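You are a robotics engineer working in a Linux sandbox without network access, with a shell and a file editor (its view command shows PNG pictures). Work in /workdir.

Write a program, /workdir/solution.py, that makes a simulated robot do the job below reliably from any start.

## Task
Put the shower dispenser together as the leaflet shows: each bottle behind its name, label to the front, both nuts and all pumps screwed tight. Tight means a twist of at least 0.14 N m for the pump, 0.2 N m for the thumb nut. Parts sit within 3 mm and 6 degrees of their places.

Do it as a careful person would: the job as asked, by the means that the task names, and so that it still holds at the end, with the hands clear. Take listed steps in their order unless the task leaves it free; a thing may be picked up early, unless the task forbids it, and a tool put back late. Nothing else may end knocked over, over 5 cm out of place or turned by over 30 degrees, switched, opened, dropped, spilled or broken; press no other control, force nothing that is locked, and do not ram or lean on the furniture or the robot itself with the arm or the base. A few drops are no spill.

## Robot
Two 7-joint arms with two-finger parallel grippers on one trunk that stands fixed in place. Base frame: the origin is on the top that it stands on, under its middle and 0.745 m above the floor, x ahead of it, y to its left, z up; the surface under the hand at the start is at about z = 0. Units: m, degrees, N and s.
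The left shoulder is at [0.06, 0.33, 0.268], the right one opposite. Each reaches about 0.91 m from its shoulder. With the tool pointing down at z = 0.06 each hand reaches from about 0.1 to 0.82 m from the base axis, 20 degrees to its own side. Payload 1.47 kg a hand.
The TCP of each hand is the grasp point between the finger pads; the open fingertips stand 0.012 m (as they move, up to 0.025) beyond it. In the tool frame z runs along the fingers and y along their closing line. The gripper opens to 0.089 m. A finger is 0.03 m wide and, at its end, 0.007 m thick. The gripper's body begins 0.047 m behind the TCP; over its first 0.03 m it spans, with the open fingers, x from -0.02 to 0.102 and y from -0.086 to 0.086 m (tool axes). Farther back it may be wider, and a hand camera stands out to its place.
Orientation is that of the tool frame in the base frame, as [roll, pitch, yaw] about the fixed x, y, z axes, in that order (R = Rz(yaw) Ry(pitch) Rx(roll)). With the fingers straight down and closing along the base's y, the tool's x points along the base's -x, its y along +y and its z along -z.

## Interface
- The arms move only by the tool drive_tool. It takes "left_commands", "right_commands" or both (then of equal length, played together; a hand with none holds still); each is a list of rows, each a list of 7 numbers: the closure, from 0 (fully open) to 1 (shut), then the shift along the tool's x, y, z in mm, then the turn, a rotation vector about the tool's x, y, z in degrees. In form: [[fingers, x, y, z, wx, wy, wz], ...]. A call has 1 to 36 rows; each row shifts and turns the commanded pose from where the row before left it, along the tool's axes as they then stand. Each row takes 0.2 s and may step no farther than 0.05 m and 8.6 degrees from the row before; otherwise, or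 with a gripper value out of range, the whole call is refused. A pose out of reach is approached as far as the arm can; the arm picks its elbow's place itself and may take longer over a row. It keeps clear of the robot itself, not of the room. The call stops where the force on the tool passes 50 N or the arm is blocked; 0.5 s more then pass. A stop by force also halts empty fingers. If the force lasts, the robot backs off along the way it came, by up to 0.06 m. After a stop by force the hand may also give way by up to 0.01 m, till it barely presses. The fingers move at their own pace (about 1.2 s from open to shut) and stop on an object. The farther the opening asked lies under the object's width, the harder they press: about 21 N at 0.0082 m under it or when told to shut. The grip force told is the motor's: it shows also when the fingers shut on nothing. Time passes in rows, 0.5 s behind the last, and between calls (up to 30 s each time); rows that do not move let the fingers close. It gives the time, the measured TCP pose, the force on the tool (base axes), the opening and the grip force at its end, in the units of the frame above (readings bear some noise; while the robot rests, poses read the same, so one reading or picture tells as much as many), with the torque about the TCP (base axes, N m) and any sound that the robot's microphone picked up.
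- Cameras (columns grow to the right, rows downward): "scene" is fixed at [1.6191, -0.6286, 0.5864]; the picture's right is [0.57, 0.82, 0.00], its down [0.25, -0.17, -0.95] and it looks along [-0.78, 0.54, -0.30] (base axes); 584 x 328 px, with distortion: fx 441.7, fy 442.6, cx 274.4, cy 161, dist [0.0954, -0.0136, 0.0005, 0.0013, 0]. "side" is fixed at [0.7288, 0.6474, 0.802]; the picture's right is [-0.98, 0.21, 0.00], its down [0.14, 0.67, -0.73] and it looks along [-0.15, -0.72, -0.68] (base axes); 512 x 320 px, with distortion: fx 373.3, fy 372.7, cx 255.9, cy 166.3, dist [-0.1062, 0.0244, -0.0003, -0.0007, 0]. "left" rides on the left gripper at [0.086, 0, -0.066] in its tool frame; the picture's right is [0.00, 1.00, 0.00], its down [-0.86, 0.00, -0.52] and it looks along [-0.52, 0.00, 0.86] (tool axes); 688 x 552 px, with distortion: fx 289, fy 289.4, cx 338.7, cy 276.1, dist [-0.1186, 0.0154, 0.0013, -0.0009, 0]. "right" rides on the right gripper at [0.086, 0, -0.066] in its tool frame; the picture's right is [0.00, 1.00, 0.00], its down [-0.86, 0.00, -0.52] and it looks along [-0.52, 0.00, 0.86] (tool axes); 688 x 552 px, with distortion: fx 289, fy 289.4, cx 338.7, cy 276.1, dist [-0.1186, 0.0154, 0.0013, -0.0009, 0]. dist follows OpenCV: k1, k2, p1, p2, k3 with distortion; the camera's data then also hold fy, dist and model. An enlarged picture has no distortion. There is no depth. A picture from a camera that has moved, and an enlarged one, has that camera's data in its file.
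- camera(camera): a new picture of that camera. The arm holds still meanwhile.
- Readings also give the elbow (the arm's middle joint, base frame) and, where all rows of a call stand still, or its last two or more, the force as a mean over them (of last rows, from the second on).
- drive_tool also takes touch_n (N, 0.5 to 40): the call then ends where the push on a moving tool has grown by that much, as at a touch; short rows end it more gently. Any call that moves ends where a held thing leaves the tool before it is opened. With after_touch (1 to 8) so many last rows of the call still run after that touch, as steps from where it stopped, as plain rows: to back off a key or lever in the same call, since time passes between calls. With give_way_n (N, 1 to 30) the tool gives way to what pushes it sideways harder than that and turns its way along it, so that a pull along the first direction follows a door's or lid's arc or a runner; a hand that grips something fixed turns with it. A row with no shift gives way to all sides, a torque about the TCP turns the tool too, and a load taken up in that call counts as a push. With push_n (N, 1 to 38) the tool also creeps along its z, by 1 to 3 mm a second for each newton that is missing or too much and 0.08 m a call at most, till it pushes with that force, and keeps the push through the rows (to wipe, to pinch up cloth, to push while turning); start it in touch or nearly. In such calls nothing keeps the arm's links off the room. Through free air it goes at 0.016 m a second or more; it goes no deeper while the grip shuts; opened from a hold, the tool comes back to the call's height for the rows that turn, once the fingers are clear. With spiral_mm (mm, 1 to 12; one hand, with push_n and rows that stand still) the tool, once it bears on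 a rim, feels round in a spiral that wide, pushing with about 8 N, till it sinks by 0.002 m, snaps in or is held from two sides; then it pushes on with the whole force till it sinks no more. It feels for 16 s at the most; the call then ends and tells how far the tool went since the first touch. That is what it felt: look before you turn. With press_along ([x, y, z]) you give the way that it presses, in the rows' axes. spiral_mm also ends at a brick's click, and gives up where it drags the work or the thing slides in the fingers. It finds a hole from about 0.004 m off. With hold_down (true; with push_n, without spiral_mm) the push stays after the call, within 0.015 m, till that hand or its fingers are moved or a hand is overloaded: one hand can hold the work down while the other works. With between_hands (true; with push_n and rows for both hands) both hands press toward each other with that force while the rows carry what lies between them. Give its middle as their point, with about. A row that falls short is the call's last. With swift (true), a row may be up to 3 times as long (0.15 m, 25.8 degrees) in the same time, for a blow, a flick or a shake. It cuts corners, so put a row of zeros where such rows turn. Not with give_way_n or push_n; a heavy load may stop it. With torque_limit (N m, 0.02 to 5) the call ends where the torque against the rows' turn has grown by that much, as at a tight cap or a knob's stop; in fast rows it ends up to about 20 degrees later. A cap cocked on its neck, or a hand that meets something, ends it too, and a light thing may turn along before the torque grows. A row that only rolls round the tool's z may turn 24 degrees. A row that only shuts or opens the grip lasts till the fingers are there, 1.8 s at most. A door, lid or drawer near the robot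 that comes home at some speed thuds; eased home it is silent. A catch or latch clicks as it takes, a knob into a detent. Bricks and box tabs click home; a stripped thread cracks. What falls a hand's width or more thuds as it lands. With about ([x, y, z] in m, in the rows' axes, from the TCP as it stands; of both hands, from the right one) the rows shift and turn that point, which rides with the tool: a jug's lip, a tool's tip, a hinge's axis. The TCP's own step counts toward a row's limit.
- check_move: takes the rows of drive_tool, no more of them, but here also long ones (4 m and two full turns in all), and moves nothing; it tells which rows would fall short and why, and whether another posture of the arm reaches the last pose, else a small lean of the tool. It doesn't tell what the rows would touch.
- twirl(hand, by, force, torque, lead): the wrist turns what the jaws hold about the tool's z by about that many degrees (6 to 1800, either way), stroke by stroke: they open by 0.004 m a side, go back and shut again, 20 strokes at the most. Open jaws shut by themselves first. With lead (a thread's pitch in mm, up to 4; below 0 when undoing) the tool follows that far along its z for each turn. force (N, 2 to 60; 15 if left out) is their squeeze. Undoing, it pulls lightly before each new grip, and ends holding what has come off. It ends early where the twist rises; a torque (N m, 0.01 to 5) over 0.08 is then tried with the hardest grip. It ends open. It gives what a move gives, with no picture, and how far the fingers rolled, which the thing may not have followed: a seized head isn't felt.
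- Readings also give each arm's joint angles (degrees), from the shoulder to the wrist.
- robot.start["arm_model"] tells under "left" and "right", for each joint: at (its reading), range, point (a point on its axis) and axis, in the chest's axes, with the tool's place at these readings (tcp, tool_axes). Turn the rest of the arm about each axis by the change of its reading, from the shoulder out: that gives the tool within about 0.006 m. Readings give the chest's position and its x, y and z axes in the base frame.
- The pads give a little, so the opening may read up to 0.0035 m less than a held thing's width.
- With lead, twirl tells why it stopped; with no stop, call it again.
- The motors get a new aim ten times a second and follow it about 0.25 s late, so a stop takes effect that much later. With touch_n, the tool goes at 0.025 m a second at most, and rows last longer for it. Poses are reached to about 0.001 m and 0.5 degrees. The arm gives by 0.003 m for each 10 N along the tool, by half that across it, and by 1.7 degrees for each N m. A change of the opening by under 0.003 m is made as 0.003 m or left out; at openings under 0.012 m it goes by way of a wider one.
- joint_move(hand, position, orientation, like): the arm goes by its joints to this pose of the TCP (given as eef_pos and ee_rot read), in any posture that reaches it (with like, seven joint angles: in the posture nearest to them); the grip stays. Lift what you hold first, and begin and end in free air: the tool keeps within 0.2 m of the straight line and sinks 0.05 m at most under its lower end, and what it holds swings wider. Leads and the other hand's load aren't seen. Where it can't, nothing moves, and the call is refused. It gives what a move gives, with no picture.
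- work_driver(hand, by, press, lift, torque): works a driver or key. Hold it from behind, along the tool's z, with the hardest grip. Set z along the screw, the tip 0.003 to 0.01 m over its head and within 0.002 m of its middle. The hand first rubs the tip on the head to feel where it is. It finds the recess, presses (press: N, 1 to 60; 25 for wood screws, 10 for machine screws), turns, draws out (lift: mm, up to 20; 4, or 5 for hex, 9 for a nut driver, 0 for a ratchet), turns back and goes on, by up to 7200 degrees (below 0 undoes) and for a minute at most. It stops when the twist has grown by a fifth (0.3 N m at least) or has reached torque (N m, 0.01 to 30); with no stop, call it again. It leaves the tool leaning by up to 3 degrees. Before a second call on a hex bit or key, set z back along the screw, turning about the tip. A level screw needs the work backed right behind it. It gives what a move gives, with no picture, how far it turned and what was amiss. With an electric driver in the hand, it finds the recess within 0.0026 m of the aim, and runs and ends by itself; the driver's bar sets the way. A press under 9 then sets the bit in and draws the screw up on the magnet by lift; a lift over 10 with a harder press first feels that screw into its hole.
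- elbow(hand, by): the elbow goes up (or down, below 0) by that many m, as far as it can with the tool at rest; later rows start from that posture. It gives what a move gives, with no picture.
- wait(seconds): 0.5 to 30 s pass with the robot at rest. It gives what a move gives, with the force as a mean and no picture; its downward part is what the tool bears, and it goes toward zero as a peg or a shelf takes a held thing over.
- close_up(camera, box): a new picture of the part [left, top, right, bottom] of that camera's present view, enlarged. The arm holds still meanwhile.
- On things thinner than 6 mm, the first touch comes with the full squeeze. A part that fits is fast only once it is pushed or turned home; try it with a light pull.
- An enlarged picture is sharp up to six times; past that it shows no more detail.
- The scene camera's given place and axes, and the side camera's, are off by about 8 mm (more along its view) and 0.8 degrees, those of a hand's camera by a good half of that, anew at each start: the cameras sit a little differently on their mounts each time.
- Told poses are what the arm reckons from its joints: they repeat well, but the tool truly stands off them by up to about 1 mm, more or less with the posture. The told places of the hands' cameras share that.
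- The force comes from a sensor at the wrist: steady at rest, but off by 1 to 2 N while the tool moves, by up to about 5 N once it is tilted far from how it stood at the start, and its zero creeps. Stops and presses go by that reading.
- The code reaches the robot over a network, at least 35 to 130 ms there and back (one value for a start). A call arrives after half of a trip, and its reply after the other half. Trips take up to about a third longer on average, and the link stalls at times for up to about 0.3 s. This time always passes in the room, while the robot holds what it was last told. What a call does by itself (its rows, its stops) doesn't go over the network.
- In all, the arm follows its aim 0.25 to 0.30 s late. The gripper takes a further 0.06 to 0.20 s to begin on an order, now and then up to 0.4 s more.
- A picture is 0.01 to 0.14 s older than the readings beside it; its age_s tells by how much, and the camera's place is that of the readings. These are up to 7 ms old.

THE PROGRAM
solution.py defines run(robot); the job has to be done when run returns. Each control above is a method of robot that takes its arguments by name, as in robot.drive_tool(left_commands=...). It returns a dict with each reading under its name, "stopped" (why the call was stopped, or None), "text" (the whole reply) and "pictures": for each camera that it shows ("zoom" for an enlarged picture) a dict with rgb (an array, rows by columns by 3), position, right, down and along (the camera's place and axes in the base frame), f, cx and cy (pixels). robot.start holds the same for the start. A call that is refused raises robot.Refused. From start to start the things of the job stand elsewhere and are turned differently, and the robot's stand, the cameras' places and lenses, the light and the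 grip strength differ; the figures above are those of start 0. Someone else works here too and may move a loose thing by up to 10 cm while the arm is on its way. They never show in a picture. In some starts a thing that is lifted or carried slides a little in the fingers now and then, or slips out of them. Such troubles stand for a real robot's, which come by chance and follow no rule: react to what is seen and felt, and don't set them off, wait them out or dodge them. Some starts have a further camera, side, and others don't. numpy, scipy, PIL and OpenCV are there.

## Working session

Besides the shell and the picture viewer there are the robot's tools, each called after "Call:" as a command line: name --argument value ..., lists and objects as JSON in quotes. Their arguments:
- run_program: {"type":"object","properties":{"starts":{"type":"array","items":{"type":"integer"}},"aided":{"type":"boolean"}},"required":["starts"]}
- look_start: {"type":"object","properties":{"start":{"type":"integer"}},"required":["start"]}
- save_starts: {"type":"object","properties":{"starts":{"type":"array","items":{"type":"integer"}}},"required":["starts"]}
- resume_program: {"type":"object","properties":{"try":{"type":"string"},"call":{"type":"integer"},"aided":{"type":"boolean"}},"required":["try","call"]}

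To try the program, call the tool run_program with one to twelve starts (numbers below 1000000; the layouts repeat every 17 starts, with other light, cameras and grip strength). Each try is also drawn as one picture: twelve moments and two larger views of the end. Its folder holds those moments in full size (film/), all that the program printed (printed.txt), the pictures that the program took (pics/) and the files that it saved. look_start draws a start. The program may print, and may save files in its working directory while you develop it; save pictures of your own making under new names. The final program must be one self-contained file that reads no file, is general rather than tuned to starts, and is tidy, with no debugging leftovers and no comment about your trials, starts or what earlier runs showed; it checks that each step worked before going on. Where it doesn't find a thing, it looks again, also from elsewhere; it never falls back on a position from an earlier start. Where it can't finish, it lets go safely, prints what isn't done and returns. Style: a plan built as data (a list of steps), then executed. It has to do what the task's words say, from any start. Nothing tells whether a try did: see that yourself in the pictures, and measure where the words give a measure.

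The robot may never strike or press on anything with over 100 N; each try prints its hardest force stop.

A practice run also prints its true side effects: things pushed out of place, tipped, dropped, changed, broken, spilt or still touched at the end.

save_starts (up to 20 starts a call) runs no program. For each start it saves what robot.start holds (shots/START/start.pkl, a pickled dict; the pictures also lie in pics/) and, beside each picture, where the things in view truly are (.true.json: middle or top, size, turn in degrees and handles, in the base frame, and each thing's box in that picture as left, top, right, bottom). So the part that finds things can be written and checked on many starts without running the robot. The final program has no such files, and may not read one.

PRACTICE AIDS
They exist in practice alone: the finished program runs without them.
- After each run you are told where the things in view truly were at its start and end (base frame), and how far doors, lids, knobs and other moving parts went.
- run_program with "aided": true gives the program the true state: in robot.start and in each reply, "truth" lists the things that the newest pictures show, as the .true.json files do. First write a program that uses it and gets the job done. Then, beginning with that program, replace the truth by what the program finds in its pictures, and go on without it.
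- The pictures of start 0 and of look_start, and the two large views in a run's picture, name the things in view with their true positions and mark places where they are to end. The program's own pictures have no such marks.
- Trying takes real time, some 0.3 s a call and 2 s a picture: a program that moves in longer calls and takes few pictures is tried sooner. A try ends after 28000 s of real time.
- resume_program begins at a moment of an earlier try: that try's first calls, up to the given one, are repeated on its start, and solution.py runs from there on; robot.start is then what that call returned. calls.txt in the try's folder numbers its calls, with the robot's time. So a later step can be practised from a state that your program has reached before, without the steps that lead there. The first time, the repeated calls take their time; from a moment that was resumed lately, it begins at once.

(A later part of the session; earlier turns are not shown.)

```bash
cd /workdir; cat src/e_bench.py
```

```text
# ---------------------------------------------------------------- where everything is

BOTTLES = {"shampoo bottle": "orange", "shower gel bottle": "green", "hand soap bottle": "blue"}
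NUTS = ("thumb nut 1", "thumb nut 2")
PUMPS = ("pump 1", "pump 2", "pump 3")

LEVEL = (0.01, 0.01, 0.0005, 0, 0, 8)
STANDING = (0.01, 0.01, 0.003, 0, 0, 8)
FREE = (0.01, 0.01, 0.01, 8, 8, 8)
ON_MOUNT = (0.005, 0.005, 0.005, 0.5, 0.5, 0.5)
RECKONED = (0.001, 0.001, 0, 0, 0, 0)
IN_FINGERS = (0.0015, 0.0015, 0.006, 1.5, 1.5, 1.5)

LYING = (0.01, 0.01, 0.002, 2, 2, 8)
SETTLED = (0.002, 0.002, 0.0005, 1, 1, 3)
ZOOMS = {"bottle": 1, "bar": 1, "nut": 3, "pump": 2}


def yaws(step, span=360, spin=0, tip=0):
    """Rotation vectors of a part that is spun about its axis, tipped over, and turned to each yaw."""
    angles = [(yaw, tip, spin) for yaw in range(0, span, step)]
    return Rotation.from_euler("ZYZ", angles, degrees=True).as_rotvec(degrees=True)


# The ways in which each kind comes to rest, the proper one first: its heart's height over the board, and its turns.
NUT_TIPS = {0: 0.009, 180: 0.007, 90: NUT_RADIUS, 42: 0.0114}
RESTS = {
    "bottle": [(0.06, yaws(15, 90)), (BOTTLE_HALF, yaws(15, tip=90))],
    "bar": [(BAR_REST + 0.005, yaws(5, 180)), (0.005, yaws(5, 180))],
    "nut": [(height, yaws(30 if tip % 180 else 360, tip=tip)) for tip, height in NUT_TIPS.items()],
    "pump": [(RACK_TOP + 0.015, yaws(20)), (0.016, yaws(20, spin=60, tip=90)), (0.016, yaws(20, spin=-60, tip=90))],
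}


def upside_down(height):
    return pose((0, 0, height), (180, 0, 0))


def heart(part):
    return apply(part.frame, HEARTS[part.kind])


def fallen(part):
    return part.kind != "bar" and tilt(part.frame) > 25


def overturned(part):
    return part.kind == "nut" and tilt(part.frame) > 135


def nut_on_end(part):
    return part.kind == "nut" and abs(part.frame[2, 2]) > 0.9


def underside(kind, frame):
    """The height of a part's lowest point."""
    tube_end = [ring(TUBE_RADIUS, -TUBE_LENGTH)] * (kind == "pump")
    return apply(frame, np.vstack(SHAPES[kind].pieces + tube_end))[:, 2].min()


def resting(kind, frame):
    """A pose of the same attitude that has the part's heart over the origin and its lowest point at its height."""
    return pose(-np.r_[apply(frame, HEARTS[kind])[:2], underside(kind, frame)]) @ frame


def freedom_of(part):
    """How a fit may move a part that is taken to be at rest."""
    if part.kind == "nut" and abs(underside("nut", part.frame) - BOARD_TOP) < 0.001:
        return LEVEL
    return LYING if tilt(part.frame) > 2 else STANDING


def cameras_of(views):
    """What a fit may change in the places of the cameras that took these views."""
    return {body: spread for view in views for body, spread in ((view.lens, ON_MOUNT), (view.offset, RECKONED))}


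def nut_at_rest(frame):
    """The nearest pose in which a nut can lie on the board."""
    tip = min(NUT_TIPS, key=lambda tip: abs(tip - tilt(frame)))
    spot = np.r_[apply(frame, HEARTS["nut"])[:2], BOARD_TOP]
    return upright(spot, bearing(frame[:3, 2])) @ resting("nut", pose(turn=(0, tip, 0)))


def push_from(frame):
    """The level shift that takes the tube of a pump in this pose right through under the rack."""
    return pose(frame[:3, 2] * (-0.068, -0.068, 0))


def turn_to_nozzle(pump, views):
    """Spin a pump's frame to where the views show something narrow and black stand out from its body."""
    spins, shown = poses(np.zeros(3), yaws(5)), 0
    probes = at_each(spins, pairs(np.linspace(0.018, 0.03, 4), (-0.01, 0, 0.01), 0.035)).reshape(-1, 3)
    for view in views:
        beside = ~PUMP_BODY.blocks(apply(inverse(pump.frame), view.frame[:3, 3]), probes, 9)
        shown += beside * (coloured([view], pump.colour, apply(pump.frame, probes)) - 0.2)
    pump.frame = pump.frame @ spins[np.argmax(shown.reshape(len(spins), -1, 3).sum(axis=1) @ (-0.3, 1, -0.3))]


class Bench:
    """What is known of the holder and the parts; a part that is lost has no frame."""

    def __init__(self):
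        self.holder = Part("holder", "holder", "black")
        self.rack = Part("rack", "rack", "wood")
        self.parts = {name: Part(name, "bottle", colour) for name, colour in BOTTLES.items()}
        self.parts["locking bar"] = Part("locking bar", "bar", "steel")
        self.parts.update({name: Part(name, "nut", "brass") for name in NUTS})
        self.parts.update({name: Part(name, "pump", "black") for name in PUMPS})
        self.pockets, self.fitted, self.fixtures, self.leaflet = {}, set(), [], []
        self.holder_in_doubt = False

    @property
    def known(self):
        return [part for part in (self.holder, *self.parts.values()) if part.frame is not None]

    @property
    def scene(self):
        return self.known + [self.rack] * (self.rack.frame is not None)

    def obstacles(self, without=None):
        if not self.fixtures:
            return [Box(np.eye(4), (-1, -1, -0.1), (1, 1, 0.27))]
        return self.fixtures + [box for part in self.scene if part is not without for box in solids(part.kind, part.frame)]

    def spot_holder(self, views):
        """The holder's rough pose, front and back not told apart, or None."""
        spots = pairs(np.arange(0.15, 0.85, 0.015), np.arange(-0.6, 0.6, 0.015), BOARD_TOP + HEARTS["holder"][2])
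        best, found = 0.45, None
        for frame in candidates(views, self.holder, spots, yaws(10, 180), (0.008, 0.008, 0, 0, 0, 5), 4):
            for view in views:
                trial = replace(self.holder, frame=frame)
                match = fit([view], {trial: LEVEL}, reaches=(10, 8, 5, 3))[trial]
                match *= in_sight(view, apply(trial.frame, PROBES["holder"][0]), []).mean()
                if match > best:
                    best, found = match, trial.frame
        return found

    def calibrate(self, views):
        """Learn each camera's colours and true place from the holder, and read its name plates."""
        board = apply(self.holder.frame, pairs((-0.075, -0.065, 0.065, 0.08, 0.095), np.linspace(-0.13, 0.13, 27), 0))
        for lens in {view.lens for view in views}:
            lens.board = np.median(np.vstack([sample(view.rgb, view.pixels(board))[in_sight(view, board, [])]
                                              for view in views if view.lens is lens] + [lens.board]), axis=0)
        return self.align(views) > 0.7 and self.read_plates(views)

    def align(self, views):
        """Fit the holder and the cameras to the views together; gives the share of its edges that match."""
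        for reaches in ((12, 8, 5), (4, 3, 2, 2)):
            match = fit(views, {self.holder: LEVEL, **cameras_of(views)}, reaches=reaches)
            for view in views:
                view.renew()
        return match[self.holder]

    def read_plates(self, views):
        """The name plates mark the holder's front, and each has the colour of its bottle."""
        readings = []
        for frame in (self.holder.frame, self.holder.frame @ pose(turn=(0, 0, 180))):
            facing = [view for view in views if apply(inverse(frame), view.frame[:3, 3])[0] > 0.06]
            plates = [apply(frame, block((0.0315, y - 0.024, 0.018), (0.0315, y + 0.024, 0.026), 0.004)) for y in POCKET_YS]
            for names in permutations(BOTTLES) if facing else ():
                shown = [max(sample(view.map(BOTTLES[name]), view.pixels(plate)).mean() for view in facing)
                         for name, plate in zip(names, plates)]
                readings.append((np.mean(shown), frame, names))
        shown, frame, names = max(readings, key=lambda reading: reading[0], default=(-1, None, None))
        if shown < 0.1:
            return False
        self.holder.frame, self.pockets = frame, dict(zip(names, POCKET_YS))
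        return True

    def note_fixtures(self, views):
        """The table, the board and the leaflet. Unless that is seen standing, all behind the board counts as taken."""
        frame, leaflet = self.holder.frame, Part("leaflet", "leaflet", "pale")
        spots = pairs(np.arange(0.1, 0.8, 0.02), np.arange(-0.5, 0.5, 0.02), 0.118)
        for leaflet.frame in candidates(views, leaflet, spots, yaws(10, tip=-LEAFLET_LEAN), (0.015, 0.015, 0, 0, 0, 4), 3):
            if fit(views, {leaflet: LEVEL}, [self.holder], reaches=(20, 12, 8, 5, 3))[leaflet] > 0.72:
                self.leaflet = solids("leaflet", leaflet.frame)
                break
        self.fixtures = [Box(frame, (-1, -1, -0.1), (1, 1, -BOARD_TOP)), Box(frame, (-0.1, -0.36, -0.1), (0.19, 0.36, 0))]
        self.fixtures += self.leaflet or [Box(frame, (-0.5, -0.27, 0), (x, 0.4, z)) for x, z in ((-0.125, 0.2), (-0.19, 0.28))]

    def spots(self, part, heights):
        """Places where the part's heart may be, away from other things of its colour."""
        step = 0.012 if part.kind == "bottle" else 0.006
        grid = np.meshgrid(np.arange(-0.2, 0.28, step), np.arange(-0.5, 0.5, step), heights)
        spots = apply(self.holder.frame, np.stack(grid, axis=-1).reshape(-1, 3))
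        for other in self.known:
            if other is not part and other.colour == part.colour:
                for box in solids(other.kind, other.frame):
                    spots = spots[box.distance(spots) > 0.01]
        return spots

    def best_fit(self, part, views, frames, sure, spread=None):
        """Fit the part from each of the poses; gives how well the best one does, and where it ends."""
        best = (0, None)
        for frame in frames:
            trial = replace(part, frame=frame)
            if part.kind == "bar" and tilt(frame) > 90:
                trial.frame = frame @ upside_down(BAR_THICK)
            if part.kind == "bottle":
                self.turn_to_label(trial, views)
            freedom = {trial: spread or freedom_of(trial)}
            if part.kind == "pump":
                fit(views, freedom, self.scene, reaches=(8, 5))
                turn_to_nozzle(trial, views)
            score = fit(views, freedom, self.scene)[trial]
            if score > sure - 0.5 and not any(other.kind == part.kind and norm(heart(other) - heart(trial)) < 0.015
                                              for other in self.known):
                best = max(best, (score + likeness(views, trial, trial.frame[None], self.scene)[0], trial.frame),
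                           key=lambda result: result[0])
        return best

    def find(self, part, views, hints=(), any_rest=False, sure=1.05):
        """Search the views for a part that stands or, if allowed for, has fallen; tells whether it was found."""
        part.frame, frames = None, list(hints)
        if not views:
            return False
        spread = (0.005, 0.005, 0, 0, 0, 3 if part.kind == "bar" else 10)
        for height, turns in RESTS[part.kind][:None if any_rest else 1]:
            frames += candidates(views, part, self.spots(part, height), turns, spread, 3)
        score, frame = self.best_fit(part, views, frames, sure)
        if any_rest:
            frames = [frame] * (frame is not None)
            if score < 1.5:
                spots, turns = self.spots(part, np.arange(0, 0.16, 0.008)), Rotation.random(500, random_state=0)
                frames += candidates(views, part, spots, turns.as_rotvec(degrees=True), (0.005,) * 3 + (12,) * 3, 8)
            askew = self.best_fit(part, views, frames, sure, FREE)
            if part.kind == "nut" and askew[0] and -0.004 < underside("nut", askew[1]) - BOARD_TOP < 0.009:
                askew = self.best_fit(part, views, [nut_at_rest(askew[1])], sure)
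            if askew[0] > score + 0.05:
                score, frame = askew
        part.frame = frame if score > sure else None
        return score > sure

    def turn_to_label(self, bottle, views):
        """Turn a bottle's frame to the face that bears the label; tells whether that face is sure."""
        faces, marks = [bottle.frame @ pose(turn=(0, 0, angle)) for angle in (0, 90, 180, 270)], []
        others = [other for other in self.known if other.name != bottle.name]
        for face in faces:
            label = apply(face, block((BOTTLE_HALF, -0.012, 0.045), (BOTTLE_HALF, 0.012, 0.075), 0.008))
            total, weight = 0, 0
            for view in views:
                way, seen = view.frame[:3, 3] - label.mean(axis=0), in_sight(view, label, others)
                slant = way @ face[:3, 0] / norm(way)
                if slant > 0.22 and seen.mean() > 0.5:
                    pale, own = (sample(view.map(colour), view.pixels(label[seen])) for colour in ("pale", bottle.colour))
                    total, weight = total + np.median(pale - own) * slant ** 2, weight + slant ** 2
            marks.append(total / weight if weight else np.nan)
        second, first = np.argsort(np.nan_to_num(marks, nan=0.3))[-2:]
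        bottle.frame = faces[first]
        return marks[first] > 0.5 or (np.isnan(marks[first]) and marks[second] < 0.1)

    def settle(self, views):
        """Fit the cameras and everything found to all the views at once, and note where the parts are kept."""
        spreads = {part: LEVEL if part.kind != "pump" else STANDING for part in self.known}
        fit(views, {**spreads, **cameras_of(views)}, self.known, reaches=(3, 2, 2))
        for names, axis in ((NUTS, 1), (PUMPS, 0)):
            frames = sorted((self.parts[name].frame for name in names),
                            key=lambda frame: (inverse(self.holder.frame) @ frame)[axis, 3])
            for name, frame in zip(names, frames):
                self.parts[name].frame = frame
        for part in self.parts.values():
            part.home = part.frame
        first, _, last = (self.parts[name].frame[:3, 3] for name in PUMPS)
        self.rack.frame = upright((first + last) / 2 - UP * RACK_TOP, bearing(last - first) + 90)
        self.fixtures += solids("bar rest", self.parts["locking bar"].home)

    def lose(self, part, where=None):
        part.last_seen, part.frame = part.frame if where is None else where, None
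        self.fitted.discard(part)

    def recheck(self, part, views, spread=None):
        """Fit a part afresh from where it should be; gives the share of its edges that match."""
        trial, others = replace(part), [other for other in self.scene if other is not part]
        match = fit(views, {trial: spread or (LEVEL if tilt(part.frame) < 2 else SETTLED)}, others)[trial]
        part.frame = trial.frame if match > 0.35 else part.frame
        return match

    def disturbed(self, part, views):
        """The loose parts round this one that the views do not show where they were."""
        return [other for other in self.known[1:] if other is not part and other not in self.fitted
                and norm((heart(other) - heart(part))[:2]) < 0.16 and self.recheck(other, views) < 0.4]

    def move_holder(self, frame):
        for part in self.fitted:
            part.frame = frame @ inverse(self.holder.frame) @ part.frame
        self.holder.frame = frame

    def follow_holder(self, views):
        """Take up a small shift of the holder, as these views see it."""
        trial, parts = replace(self.holder), self.known[1:]
        match = fit(views, {trial: (0.002, 0.002, 0.0003, 0, 0, 0.4)}, parts, reaches=(5, 3, 2))[trial]
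        if match > 0.6:
            self.move_holder(trial.frame)
        elif match < 0.45 and sum(len(Edges(view, trial, parts, 2).points) for view in views) > 40:
            self.holder_in_doubt = True
            raise Setback("the holder is not where it was seen")

    def regain_holder(self, views):
        """Find the holder again after it has been moved."""
        for frame in (self.holder.frame, self.spot_holder(views)):
            if frame is None:
                continue
            if abs(wrap(heading(frame) - heading(self.holder.frame))) > 90:
                frame = frame @ pose(turn=(0, 0, 180))
            trial, before = replace(self.holder, frame=frame), self.holder.frame
            self.move_holder(frame)
            self.holder_in_doubt = fit(views, {trial: LEVEL}, self.known[1:])[trial] < 0.65
            self.move_holder(before if self.holder_in_doubt else trial.frame)
            if not self.holder_in_doubt:
                return
        raise Setback("the holder is not to be found")

    def in_fingers(self, part, view, tool):
        """Fit a held part, which may have slid along the fingers."""
        trials = [replace(part, frame=pose(tool[:3, 2] * slide) @ part.frame)
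                  for slide in (0, 0.003, -0.003, 0.006, 0.009, 0.012)]
        matches = [fit([view], {trial: IN_FINGERS}, reaches=(8, 6, 4, 3, 2))[trial] for trial in trials]
        best = int(np.argmax(np.array(matches) - 0.01 * np.arange(len(trials))))
        if matches[best] > 0.45:
            part.frame = trials[best].frame

    def bottle_under(self, pump):
        pocket = POCKET_YS[PUMPS.index(pump.name)]
        return next(self.parts[name] for name, y in self.pockets.items() if y == pocket)

    def follow_neck(self, pump, view):
        """A bottle has some play in its pocket, so see where the neck for this pump is."""
        bottle = self.bottle_under(pump)
        neck = replace(bottle, kind="neck")
        others = [other for other in self.known if other is not bottle]
        if fit([view], {neck: (0.002, 0.002, 0.0005, 0, 0, 0)}, others, reaches=(6, 4, 3, 2))[neck] > 0.5:
            bottle.frame = neck.frame

    def goal(self, part):
        """Where a part belongs; for a nut or a pump, where it rests on the start of its thread."""
        holder = self.holder.frame
        if part.kind == "bottle":
            return holder @ pose((0, self.pockets[part.name], BASE_TOP))
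        if part.kind == "bar":
            return holder @ pose((0, 0, POST_TOP))
        thread = THREADS[part.kind]
        if part.kind == "nut":
            return holder @ pose((0, POST_YS[NUTS.index(part.name)], POST_TOP + BAR_THICK + thread.depth))
        seat = apply(self.bottle_under(part).frame, (0, 0, COLLAR_SEAT + thread.depth))
        return upright(seat, heading(holder) + wrap(thread.travel + 4))

    def in_place(self, part):
        miss = inverse(self.goal(part)) @ part.frame
        depth = THREADS[part.kind].depth if part.kind in THREADS else 0
        turn = wrap(2 * heading(miss)) / 2 if part.kind == "bar" else heading(miss)
        return (norm(miss[:2, 3]) < 0.004 and -depth - 0.003 < miss[2, 3] < 0.003 and tilt(miss) < 5
                and (abs(turn) < 8 or part.kind == "nut" or part.screwed > 0))

    def screwed_down(self, part):
        height = part.frame[2, 3] - self.goal(part)[2, 3] + THREADS[part.kind].depth
        return self.in_place(part) and height < 0.0025

    def under_rack(self, part):
        if part.kind != "nut" or self.rack.frame is None:
            return False
        x, y, z = apply(inverse(self.rack.frame), heart(part))
        return abs(x) < RACK_HALF + NUT_RADIUS and RACK_ENDS[0] < y < RACK_ENDS[1] and z < RACK_SHELF

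    def pushing_places(self, pump, nut):
        """Poses of a nearly level pump whose tube, just outside the rack, points at the nut under it."""
        x, y, _ = apply(inverse(self.rack.frame), heart(nut))
        self.lose(nut)
        boxes, places = self.obstacles(without=pump), []
        for side, slant, spin in product((1, -1), (0, 20, -20, 40, -40), (0, 180)):
            way = (RACK_HALF + 0.008 - side * x) / np.cos(np.radians(slant))
            tip = self.rack.frame @ upright((x, y, 0.009), slant + 90 - 90 * side) @ pose((way, 0, 0), (0, 77, 0))
            start = tip @ upright((0, 0, TUBE_LENGTH), spin)
            points = np.vstack([apply(frame, outline("pump")) for frame in (start, push_from(start) @ start)])
            places += [start] * (clearance(points, boxes) > 0.002)
        return places

    def free_spots(self, part):
        """Bare places on the board, the nearest to the part first."""
        spots = apply(self.holder.frame, pairs(np.arange(-0.05, 0.16, 0.04), np.arange(-0.32, 0.22, 0.04), 0))
        boxes = self.obstacles(without=part)
        room = np.array(list(product(*[np.linspace(-0.04, 0.04, 5)] * 2, (0.008, 0.015, 0.03, 0.06, 0.1))))
        spots = [spot for spot in spots if clearance(room + spot, boxes) > 0.005]
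        return [pose(spot) for spot in sorted(spots, key=lambda spot: norm(spot - heart(part)))]

    def next_places(self, part):
        """Where the part is to go next: to its goal or, if it has fallen, somewhere to stand."""
        if not fallen(part):
            return [self.goal(part)]
        return [self.goal(part), part.home] if part.kind == "pump" else self.free_spots(part)[:3]

    def resting_places(self, part):
        """Poses that have room for the part in the attitude in which it rests now."""
        if part.kind in ("bar", "pump") and not fallen(part):
            return [part.home]
        boxes, places = self.obstacles(without=part), []
        for spot, turn in product(self.free_spots(part), (0,) if nut_on_end(part) else range(0, 360, 30)):
            frame = spot @ pose(turn=(0, 0, turn)) @ resting(part.kind, part.frame)
            points = apply(frame, outline(part.kind))
            points[:, 2] = np.maximum(points[:, 2], BOARD_TOP + 0.02)
            places += [frame] * (clearance(points, boxes) > 0.012)
        return places
```

```bash
cd /workdir; sed -n 1,270p src/f_hands.py
```

```text
# ---------------------------------------------------------------- picking up and setting down

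@dataclass(frozen=True)
class Handle:
    """How a kind of part is gripped, and the heights over its seat that matter when it is set down."""
    width: float
    play: float
    lowest: float
    lowest_aslant: float
    lined_up: float
    first_touch: float
    slack: float
    spiral_mm: float


HANDLES = {
    "bottle": Handle(2 * NECK_RADIUS, 0.026, 0.1065, 0.107, 0.050, 0.032, 0.006, 3),
    "bar": Handle(2 * BAR_HALF[0], 0.012, -0.004, 0, 0.045, 0.032, 0.008, 2),
    "nut": Handle(2 * NUT_RADIUS, 0.017, 0.003, 0.001, 0.030, 0.013, 0.0035, 3),
    "pump": Handle(2 * COLLAR_RADIUS, 0.016, 0.0035, -0.003, 0.125, 0.012, 0.003, 4),
}
ALL_ROUND = tuple(range(-180, 180, 15))
GRIP_YAWS = {"bottle": ALL_ROUND, "bar": (-90, 90), "nut": ALL_ROUND, "pump": (0, 180)}
LEANS = (0, 10, -10, 20, -20, 30, -30)

# Further places by which a lying part can be shifted, each with the width there.
SPARE_GRIPS = {
    "bottle": [((0, 0, z), 2 * BOTTLE_HALF) for z in (0.025, 0.055, 0.085)],
    "pump": [((0, 0, z), TUBE_RADIUS + BARREL_RADIUS) for z in np.arange(-0.08, -0.015, 0.01)],
}
PARKING = {"left": np.array([0.28, 0.30, 0.42]), "right": np.array([0.30, -0.42, 0.40])}
LOOKING_HEIGHT = 0.32
EASY = 5

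# Where the hand passes, as steps back along the fingers and up from its grip.
WAY_IN = ((0, 0), (0.02, 0), (0.05, 0), (0.075, 0), (0.075, 0.05))
PICK_PATH = (*WAY_IN, (0, 0.03), (0, 0.06), (0, 0.1))
SHIFT_PATH = (*WAY_IN, (0.025, 0.03), (0.025, 0.06))
PLACE_PATH = ((0, 0), (0, 0.03), (0.06, 0))


def hold_of(kind, yaw, lean=0.0, aslant=False):
    """The tool's pose in the frame of the part that it holds."""
    handle, angle = HANDLES[kind], np.radians(lean)
    height = (handle.lowest_aslant if aslant else handle.lowest) + 0.008 * np.cos(angle) + 0.015 * abs(np.sin(angle))
    return tool_pose((0, 0, height), yaw, (0, lean, 0)) @ pose((0, 0, 0.008 - fingertip_reach(handle.width)))


def holds_of(part, shifting):
    """Ways to hold a part as it rests: how awkward each is, the hold, and the width between the fingers."""
    kind, width = part.kind, HANDLES[part.kind].width
    if not fallen(part):
        for yaw, lean in product(GRIP_YAWS[kind], LEANS):
            yield abs(lean) / 7 + (yaw / 50) ** 2 * (kind == "bottle"), hold_of(kind, yaw, lean), width
    elif overturned(part):
        for yaw, lean in product(ALL_ROUND, LEANS if shifting else (60,)):
            yield 0, upside_down(NUT_HEIGHT) @ hold_of(kind, yaw, lean, aslant=True), width
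    else:
        for roll, slant, side in product((0, 20, -20), (30, 45, 60, 75, 90), (0, 1)):
            hold = hold_of(kind, bearing(part.frame[2]) + roll + 180 * side, slant * (2 * side - 1), aslant=True)
            yield abs(roll) / 12 + (kind == "nut" and slant == 45), hold, width
    if shifting:
        yield from {"nut": pinches, "bar": bar_holds}.get(kind, spare_holds)(part)


def spare_holds(part):
    """Holds that are good only for shifting a lying bottle or pump out of a tight place."""
    kind, into, lengthwise = part.kind, inverse(part.frame), part.frame[:3, 2]
    if abs(lengthwise[2]) < (0.65 if kind == "pump" else 0.4):
        rolls = (0,) if kind == "bottle" else (0, 8, -8, 16, -16)
        for (point, width), turn, lean, roll in product(SPARE_GRIPS[kind], (0, 180), range(-35, 36, 5), rolls):
            tool = tool_pose(apply(part.frame, point), bearing(lengthwise) + turn, (roll, lean, 0))
            if kind == "pump" and np.abs(apply(inverse(into @ tool), ring(COLLAR_RADIUS, 0))[:, 0]).min() < 0.019:
                continue
            awkward = 1 + 15 * norm(np.subtract(point, HEARTS[kind])) + abs(roll) / 12 + abs(lean) / 40
            yield awkward, into @ backed(tool, fingertip_reach(width) - 0.006), width


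def bar_holds(bar):
    """Holds for shifting the bar: across an end, or by the strip beside a hole, with a fingertip's corner in that hole."""
    ends = product((0,), (-0.115, 0.115), range(-35, 36, 10), (2 * BAR_HALF[0],))
    strips = product((-0.0175, 0.0175), POCKET_YS, (-45, -35, -27, 27, 35, 45), (0.009,))
    for (x, y, lean, width), yaw, roll in product([*ends, *strips], GRIP_YAWS["bar"], range(-15, 16, 3)):
        corner = (0.0125 * np.sign(lean * abs(x)), 0, -fingertip_reach(width) - 0.001)
        hold = tool_pose((x, y, 0), yaw, (roll, 0, 0)) @ pose(turn=(0, lean, 0)) @ pose(corner)
        hold = off_the_floor(bar, off_the_floor(bar, hold, width), width + HANDLES["bar"].play)
        bite = BAR_THICK - apply(hold, fingertips(width))[::2, 2].reshape(3, 2).min(axis=0).max()
        if bite > 0.003:
            yield 4 + 20 * abs(y) + abs(lean) / 40 - 700 * min(bite, 0.005), hold, width


def pinches(nut):
    """Holds for shifting a nut. The leading corners of the pads reach close to a wall, and a little way under a shelf."""
    body = apply(nut.frame, np.vstack(SHAPES["nut"].pieces))
    for turn, lean, aside in product(ALL_ROUND, (-40, -32, -24, -12, -1, 1, 12, 24, 32), (0, 0.007, 0.013, 0.018)):
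        tool = tool_pose(heart(nut), bearing(nut.frame[:3, 2]) + turn, (0, lean, 0))
        across = apply(inverse(tool), body)[:, 1]
        width, askew = np.ptp(across), abs(np.sin(np.radians(2 * turn))) * (not nut_on_end(nut))
        tool = tool @ pose((-np.sign(lean) * aside - 0.006 * np.tan(np.radians(lean)), across.min() + width / 2, 0))
        awkward = 1 + 3 * askew + abs(lean) / 40 + (aside / 0.006) ** 2
        yield awkward, inverse(nut.frame) @ backed(tool, fingertip_reach(width) - 0.006), round(width, 3)


def off_the_floor(part, hold, width):
    """The hold, raised as far as the fingertips need to clear what the part lies on."""
    floor = max(underside(part.kind, part.frame), 0)
    if not fallen(part):
        floor = min(floor, BOARD_TOP)
    tips = apply(part.frame @ hold, fingertips(width))
    return inverse(part.frame) @ raised(part.frame @ hold, max(0, floor + 0.001 - tips[:, 2].min()))


@cache
def hand_above_tips(opening):
    points = hand_points(opening)
    return points[points[:, 2] < fingertip_reach(opening) - 0.012]


def backed(tool, distance):
    return tool @ pose((0, 0, -distance))


@dataclass
class Grasp:
    part: Part
    arm: Arm
    hold: np.ndarray
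    width: float
    goal: np.ndarray
    cost: float
    origin: np.ndarray = None

    @property
    def place(self):
        return self.goal @ self.hold

    @property
    def firm(self):
        return max(self.width - 0.005, 0.001) < self.arm.opening < self.width + 0.005

    @property
    def opening(self):
        return self.width + HANDLES[self.part.kind].play


class Hands:
    """The two arms; one works while the other is parked."""

    def __init__(self, link, bench):
        self.bench = bench
        self.arms = [Arm(link, "right"), Arm(link, "left")]
        self.grasp, self.failed_picks = None, []
        # The obstacles' boxes are oversize; as a last resort a hand that feels its way may cut into them this far.
        self.leeway = 0.0

    def use(self, arm):
        for other in self.arms:
            if other is not arm:
                self.park(other)

    def park(self, arm):
        spot = PARKING[arm.name]
        if norm(arm.position - spot) > 0.02:
            self.travel(arm, tool_pose(spot, arm.azimuth(spot)))

    def nearest(self, spot):
        """The arm that reaches this spot at ease, by preference the one already at work."""
        return max(self.arms, key=lambda arm: min(arm.spare_reach(tool_pose(spot, 0)), 0.05)
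                   + 0.2 * min(arm.side * spot[1], -0.05) - 0.01 * norm(arm.position - spot))

    def own_body(self, arm, parked=False):
        """Rough boxes round the trunk and the other hand."""
        other = next(other for other in self.arms if other is not arm)
        tool = tool_pose(PARKING[other.name], other.azimuth(PARKING[other.name])) if parked else other.tool
        return [Box(np.eye(4), (-0.1, -0.05, 0), (0.125, 0.05, 0.6)), Box(tool, (-0.07, -0.1, -0.5), (0.12, 0.1, 0.03))]

    def obstacles(self, arm, without=None, parked=False):
        return self.bench.obstacles(without) + self.own_body(arm, parked)

    def travel(self, arm, target):
        """Rise enough to clear everything, cross over and come down. Far or sharply turning moves
        go by the joints, which keeps the elbow up; with a load, only the turning ones do."""
        points, load = hand_points(max(arm.opening, FULL_OPENING * (1 - arm.closure))), self.grasp
        if load:
            points = np.vstack([points, apply(inverse(load.hold), outline(load.part.kind))])
        things, body = self.bench.obstacles(load and load.part), self.own_body(arm)
        start, best = arm.aim, (-np.inf, 0, [])
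        by_joints = max(leant(start), leant(target)) > 35 and norm(turn_of(inverse(start) @ target)) > 20
        by_joints |= not load and (arm.strayed or norm((target - start)[:2, 3]) > 0.15)
        lowest = min(start[2, 3], target[2, 3], 0.36)
        if by_joints:
            lowest = 0.36 if load and load.part.kind != "nut" else LOOKING_HEIGHT
        for height in np.arange(lowest, 0.40, 0.015):
            first, last = (arm.within_reach(raised(tool, max(0, height - tool[2, 3]))) for tool in (start, target))
            legs = [first, *arm.detour(first, last), last]
            passing = [apply(tool, points) for tool in arm.sweep(legs[1:], first) or [last]]
            room, elbow_room = (min(clearance(cloud, boxes, 0.015) for cloud in passing) for boxes in (things, body))
            # The arm keeps clear of the robot by itself, so that counts for less.
            if room + elbow_room / 10 > best[0] + 0.001:
                best = (room + elbow_room / 10, room, legs)
            if min(room, elbow_room) > 0.014:
                break
        _, room, legs = best
        if room < 0:
            raise Setback(f"the {arm.name} hand finds no free way")
        pace = {"speed": 0.15} if load else {"speed": 0.3, "brisk": True}
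        if not by_joints:
            arm.move(*legs, *[target] * bool(load), **pace)
        else:
            try:
                arm.move(legs[0], **pace)
            except Setback:
                if load or arm.position[2] < 0.28:
                    raise
            if load:
                arm.swing(arm.within_reach(tool_pose(legs[-1][:3, 3], tool_yaw(legs[-1]))))
            arm.swing(legs[-1])
        if not arm.stands_at(target):
            arm.move(target, speed=0.15 if load else 0.2)

    def look_around(self, centre, arm=None, back=0.07, stagger=0.0, zoom=1):
        """Views of a spot from four sides, from above everything. Stands that are staggered
        to the left and right tell a turn of the lens from a turn of what it sees."""
        spot = np.r_[centre[:2], LOOKING_HEIGHT]
        arm, views = arm or self.nearest(spot), []
        for turn in np.array([-135, -45, 45, 135]) * (-1 if arm.wrist_turn(arm.aim) > 0 else 1):
            stand = apply(upright(spot, arm.azimuth(spot) + turn), (back, 0, 0))
            stand[1] += stagger if turn % 180 < 90 else -stagger
            views += self.look_from([(arm, arm.within_reach(tool_pose(stand, arm.azimuth(stand) + turn)))], centre, zoom)
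        return views

    def look_from(self, stands, at, zoom):
        """The view, as a list, from the first of these arms and poses that is free and in reach."""
        for arm, tool in stands:
            points = apply(tool, hand_points(FULL_OPENING))
            if arm.reaches(tool) and clearance(points, self.obstacles(arm, parked=True)) > 0.012:
                self.use(arm)
                arm.set_opening(FULL_OPENING)
                with suppress(Refusal):
                    self.travel(arm, tool)
                    return [arm.look(at, zoom)]
        return []

    def look_at_front(self, frame, eye, leans, zoom=1):
        """The view, as a list, of a frame's origin from a place in front of it."""
        eye = apply(frame, eye)
        arms = sorted(self.arms, key=lambda arm: -arm.side * frame[1, 3])
        return self.look_from([(arm, tool_pose(eye, heading(frame) + turn, (0, lean, 0)) @ pose(-CAMERA))
                               for lean, turn, arm in product(leans, (0, 35, -35), arms)], frame[:3, 3], zoom)

    def look_under(self, centre, zoom=1):
        """Views of a spot from low down on either side of the rack."""
        sides = [upright(centre, heading(self.bench.rack.frame) + turn) for turn in (-160, 160, 20, -20)]
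        return [view for side in sides for view in self.look_at_front(side, (0.28, 0, 0.255), (0, -20), zoom)]

    def nearness_to_leaflet(self, arm, tool):
        """A long reach lowers the upper arm toward its top edge; an outward one swings the shoulder's housing at it."""
        room = clearance(arm.upper_arm_axis(tool), self.bench.leaflet, 0.072)
        return 120 * (0.072 - room) + max(0, arm.side * bearing(arm.wrist(tool)) - 25) / 10

    def options(self, part, goals, shifting_holds):
        """Each grasp that has both the part and one of the goals in reach."""
        lying, righting = fallen(part), fallen(part) and not shifting_holds
        turns = range(0, 360, 30) if righting else (0, 180) if part.kind == "bar" else (0,)
        for (awkward, hold, width), arm in product(shifting_holds or holds_of(part, shifting=False), self.arms):
            hold, setting = off_the_floor(part, hold, width), np.eye(4)
            pick = part.frame @ hold
            if leant(pick) > 66 or not (arm.reaches(pick) and arm.reaches(raised(pick, 0.15))):
```

```bash
cd /workdir; sed -n 271,503p src/f_hands.py
```

```text
                continue
            if righting and overturned(part):
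                # One hold cannot turn a nut right over, so it is first laid on its side.
                setting = resting("nut", tool_pose((0, 0, 0), 0, (0, -30, 0)) @ inverse(hold))
            awkward += 4 * max(0, -arm.side * pick[1, 3]) + 3 * sum(
                other is arm and np.abs(failed - pick).max() < 0.3 for other, failed in self.failed_picks)
            for (rank, goal), turn in product(enumerate(goals), turns):
                if part.kind == "nut" and not lying and not shifting_holds:
                    goal = upright(goal[:3, 3], arm.azimuth(goal[:3, 3]) - tool_yaw(hold))
                grasp = Grasp(part, arm, hold, width, goal @ pose(turn=(0, 0, turn)) @ setting, awkward + 0.1 * rank)
                place = grasp.place
                if leant(place) < 66 and arm.reaches(place) and arm.reaches(raised(place, 0.13)):
                    spare = min(map(arm.spare_reach, (pick, raised(pick, 0.15), place, raised(place, 0.13))))
                    grasp.cost += 60 * max(0, (0.06 if righting else 0.02) - spare)
                    grasp.cost += abs(wrap(tool_yaw(place) - tool_yaw(pick))) / 180
                    for tool in (pick, place):
                        grasp.cost += (arm.wrist_turn(tool) / 170) ** 2 + lying * (leant(tool) / 50) ** 2
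                        grasp.cost += self.nearness_to_leaflet(arm, tool)
                    yield grasp

    def best_grasp(self, part, goals, shifting_holds=(), limit=np.inf):
        """The least awkward grasp that leaves hand and arm room where the part is and where it goes, or None."""
        boxes = {arm: self.obstacles(arm, part, parked=True) for arm in self.arms}
        best, rooms = None, {}

        def room_along(grasp, tool, path):
            arm, key = grasp.arm, (grasp.arm, tool.tobytes())
            if key not in rooms:
                rooms[key] = clearance(arm.forearm_points(tool), boxes[arm], 0.012)
                for back, up in path:
                    if rooms[key] > 0.002:
                        points = apply(raised(backed(tool, back), up), hand_above_tips(grasp.opening))
                        leeway = self.leeway * (back < 0.06 and path is not PLACE_PATH)
                        rooms[key] = min(rooms[key], clearance(points, boxes[arm], rooms[key]) + leeway)
            return rooms[key]

        for grasp in sorted(self.options(part, goals, shifting_holds), key=lambda grasp: grasp.cost):
            if grasp.cost >= limit:
                break
            pick = part.frame @ grasp.hold
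            room = room_along(grasp, pick, SHIFT_PATH if shifting_holds else PICK_PATH)
            if room > 0.002:
                room = min(room, room_along(grasp, grasp.place, PLACE_PATH))
                stubbed = clearance(apply(pick, fingertips(grasp.opening)), boxes[grasp.arm]) < -0.001
                grasp.cost += (0.012 - room) * 400 + 12 * stubbed
            if room > 0.002 and grasp.cost < limit:
                best, limit = grasp, grasp.cost
        return best

    def shifting_grasp(self, part, limit):
        """A grasp that shifts the part to where its next move is less awkward than the limit, or toward there."""
        def usable(way):
            hold = way[1]
            return self.best_grasp(part, [backed(part.frame @ hold, 0.025) @ inverse(hold)], [way])

        holds = list(islice(filter(usable, sorted(holds_of(part, shifting=True), key=lambda way: way[0])), 100))
        if not holds:
            return None
        rests, places, better = part.frame, self.bench.resting_places(part), []
        for frame in places:
            part.frame = frame
            trial = self.best_grasp(part, self.bench.next_places(part)[:2], limit=limit)
            better += [(trial.cost, frame)] if trial else []
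            if sum(cost < EASY - 1 for cost, _ in better) == 8:
                break
        part.frame = rests
        if not better:
            return None
        goals = [frame for _, frame in sorted(better, key=lambda place: place[0])[:12]]

        def way_left(frame):
            return norm((frame - goals[0])[:2, 3])

        places.sort(key=way_left)
        halfway = [frame for frame in places if way_left(frame) < way_left(rests) - 0.08]
        for choice in (goals, halfway, places if limit == np.inf else []):
            grasp = self.best_grasp(part, choice[::len(choice) // 60 + 1], holds)
            if grasp:
                return grasp
        return None

    def take(self, grasp):
        """Pick the part up from where it is seen to be just before."""
        part, arm, expected = grasp.part, grasp.arm, grasp.part.frame
        self.failed_picks.append((arm, part.frame @ grasp.hold))
        self.use(arm)
        arm.set_opening(grasp.opening)
        self.travel(arm, backed(part.frame @ grasp.hold, 0.075))
        match = self.bench.recheck(part, [arm.look()])
        if norm(part.frame[:3, 3] - expected[:3, 3]) > 0.008 or match < (0.62 if part.last_seen is None else 0.35):
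            self.bench.lose(part)
            raise Setback(f"the {part.name} is not where it was seen")
        pick = part.frame @ grasp.hold
        arm.move(backed(pick, 0.07))
        unloaded = arm.read("contact_force")[2]
        if arm.approach(pick, touch=5) and norm(arm.position - pick[:3, 3]) > 0.005:
            self.bench.lose(part)
            raise Setback(f"the fingers met something on the way to the {part.name}")
        arm.grip()
        if not grasp.firm:
            self.bench.lose(part)
            raise Setback(f"the fingers did not close on the {part.name}")
        across = apply(inverse(arm.tool), heart(part))[1]
        grasp.origin, grasp.hold = part.frame, inverse(part.frame) @ arm.tool @ pose((0, across, 0))
        if part.kind in THREADS and not fallen(part) and part.frame[2, 3] > BOARD_TOP + POST_TOP:
            self.free_from_thread(grasp, unloaded)
        self.grasp = grasp
        self.bench.fitted.discard(part)

    def free_from_thread(self, grasp, unloaded):
        """A part that has caught on its thread comes off only when it is turned back to the start and then pulled."""
        arm, axis = grasp.arm, pose(grasp.part.frame[:3, 3])
        arm.drive(arm.rows_through([axis @ pose(turn=(0, 0, 24)) @ inverse(axis) @ arm.aim], 0.02, 15), torque_limit=0.1)
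        arm.drive(arm.rows_through([raised(arm.aim, 0.01)], 0.002, 15) + [np.zeros(6)] * 3)
        if arm.read("contact_force")[2] < unloaded - 2:
            arm.move(raised(arm.aim, -0.01), speed=0.02)
            self.bench.lose(grasp.part)
            raise Setback(f"{grasp.part.name} does not come off its thread")

    def keep_hold(self):
        """Make sure that the load is still in the fingers, and note where it is."""
        grasp = self.grasp
        grasp.part.frame = grasp.arm.tool @ inverse(grasp.hold)
        if not grasp.firm:
            raise Setback(f"the {grasp.part.name} slipped out of the fingers")

    def draw_out(self):
        """Draw the load sideways from under whatever would be in the way of lifting the hand or the load."""
        grasp, arm = self.grasp, self.grasp.arm
        boxes, heights = self.bench.obstacles(grasp.part), np.arange(0, 0.15, 0.015)
        hand = np.vstack([apply(raised(arm.aim, height), hand_above_tips(grasp.width)) for height in heights])
        load = np.vstack([apply(raised(grasp.part.frame, height), outline(grasp.part.kind)) for height in heights[2:]])
        shifts = np.vstack([np.zeros(3), *[ring(radius, 0.002, 12) for radius in (0.01, 0.02, 0.03, 0.04)]])
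        for swept, shift in product((np.vstack([hand, load]), hand), shifts):
            if clearance(swept + shift, boxes) > 0.002:
                arm.approach(pose(shift) @ arm.aim, touch=5)
                return
        if arm.approach(raised(arm.aim, 0.12), touch=8):
            raise Setback(f"the {grasp.part.name} cannot be lifted from where it lies")

    def carry(self):
        """Lift the load clear and bring it over its goal."""
        grasp = self.grasp
        arm, kind = grasp.arm, grasp.part.kind
        standing_pump = kind == "pump" and not fallen(grasp.part)
        if fallen(grasp.part) or kind == "nut":
            self.draw_out()
        arm.move(raised(arm.aim, TUBE_LENGTH + 0.015 if standing_pump else 0.03), speed=0.08)
        self.keep_hold()
        self.travel(arm, raised(grasp.place, HANDLES[kind].lined_up))

    def look_at_load(self):
        """See how the load now sits in the fingers; returns the view."""
        grasp = self.grasp
        self.keep_hold()
        view = grasp.arm.look()
        self.bench.in_fingers(grasp.part, view, grasp.arm.tool)
        grasp.hold = inverse(grasp.part.frame) @ grasp.arm.tool
        return view

    def thread_tube(self, height):
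        """Feel a pump's tube into the opening under it, then let the collar down to this height over its seat."""
        grasp, arm = self.grasp, self.grasp.arm
        for aside in ((0, 0), (0.006, 0), (-0.006, 0), (0, 0.006), (0, -0.006), (0.012, 0), (-0.012, 0)):
            place = pose(upright((0, 0, 0), tool_yaw(grasp.place))[:3, :2] @ aside) @ grasp.place
            arm.move(raised(place, TUBE_LENGTH + 0.014), speed=0.08)
            touched = (arm.approach(raised(place, TUBE_LENGTH - 0.008), touch=2)
                       or arm.approach(raised(grasp.place, height), touch=5))
            self.keep_hold()
            if not touched:
                return
            arm.move(raised(arm.aim, 0.008))
        raise Setback(f"the tube of {grasp.part.name} does not go in")

    def lower(self, feel=True):
        """Set the load down by touch; tells whether it reached its goal."""
        grasp, arm = self.grasp, self.grasp.arm
        handle = HANDLES[grasp.part.kind]
        arm.move(raised(grasp.place, handle.first_touch), speed=0.08)
        arm.approach(raised(grasp.place, -0.004), touch=3, speed=0.015)
        self.keep_hold()
        if feel and arm.position[2] - grasp.place[2, 3] > handle.slack:
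            downward = arm.aim[:3, :3].T @ -UP
            arm.drive([np.zeros(6)] * 3, push_n=4, spiral_mm=handle.spiral_mm, press_along=downward.tolist())
            self.keep_hold()
        return arm.position[2] - grasp.place[2, 3] < handle.slack

    def push_with_tube(self):
        """Bring the held pump to its goal, push its tube gently ahead from there, and draw it back."""
        grasp, arm = self.grasp, self.grasp.arm
        self.carry()
        self.look_at_load()
        arm.approach(grasp.place, touch=3)
        start = arm.aim
        arm.approach(push_from(grasp.goal) @ start, touch=4, speed=0.015)
        arm.move(start, speed=0.05)
        self.keep_hold()

    def release(self):
        grasp, arm = self.grasp, self.grasp.arm
        grasp.part.frame, self.grasp, self.failed_picks, self.leeway = grasp.goal, None, [], 0.0
        arm.grip(grasp.width + 0.012)
        arm.move(backed(arm.aim, 0.06))

    def set_aside(self, goal):
        """Bring the load to a plain standing place and leave it there."""
        grasp = self.grasp
        grasp.goal = goal
        self.carry()
        self.look_at_load()
        if grasp.part.kind == "pump" and tilt(goal) < 25:
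            self.thread_tube(0.016)
        self.lower(feel=False)
        self.release()
        self.bench.lose(grasp.part)

    def let_go(self):
        """After a setback: put a load back, open the fingers and draw back."""
        grasp = self.grasp
        if grasp and grasp.firm:
            try:
                self.set_aside(grasp.origin if tilt(grasp.origin) < 25 else grasp.goal)
            except Setback:
                if self.grasp and grasp.firm:
                    grasp.arm.approach(raised(grasp.arm.aim, -grasp.arm.position[2]), touch=3)
        if self.grasp:
            self.bench.lose(grasp.part, grasp.arm.tool @ inverse(grasp.hold))
            self.grasp = None
        for arm in self.arms:
            if arm.closure > 0.9:
                arm.grip(arm.opening + 0.014)
            if arm.position[2] < 0.25:
                arm.drive(arm.rows_through([arm.within_reach(backed(arm.aim, 0.06))], 0.08, 30))
```

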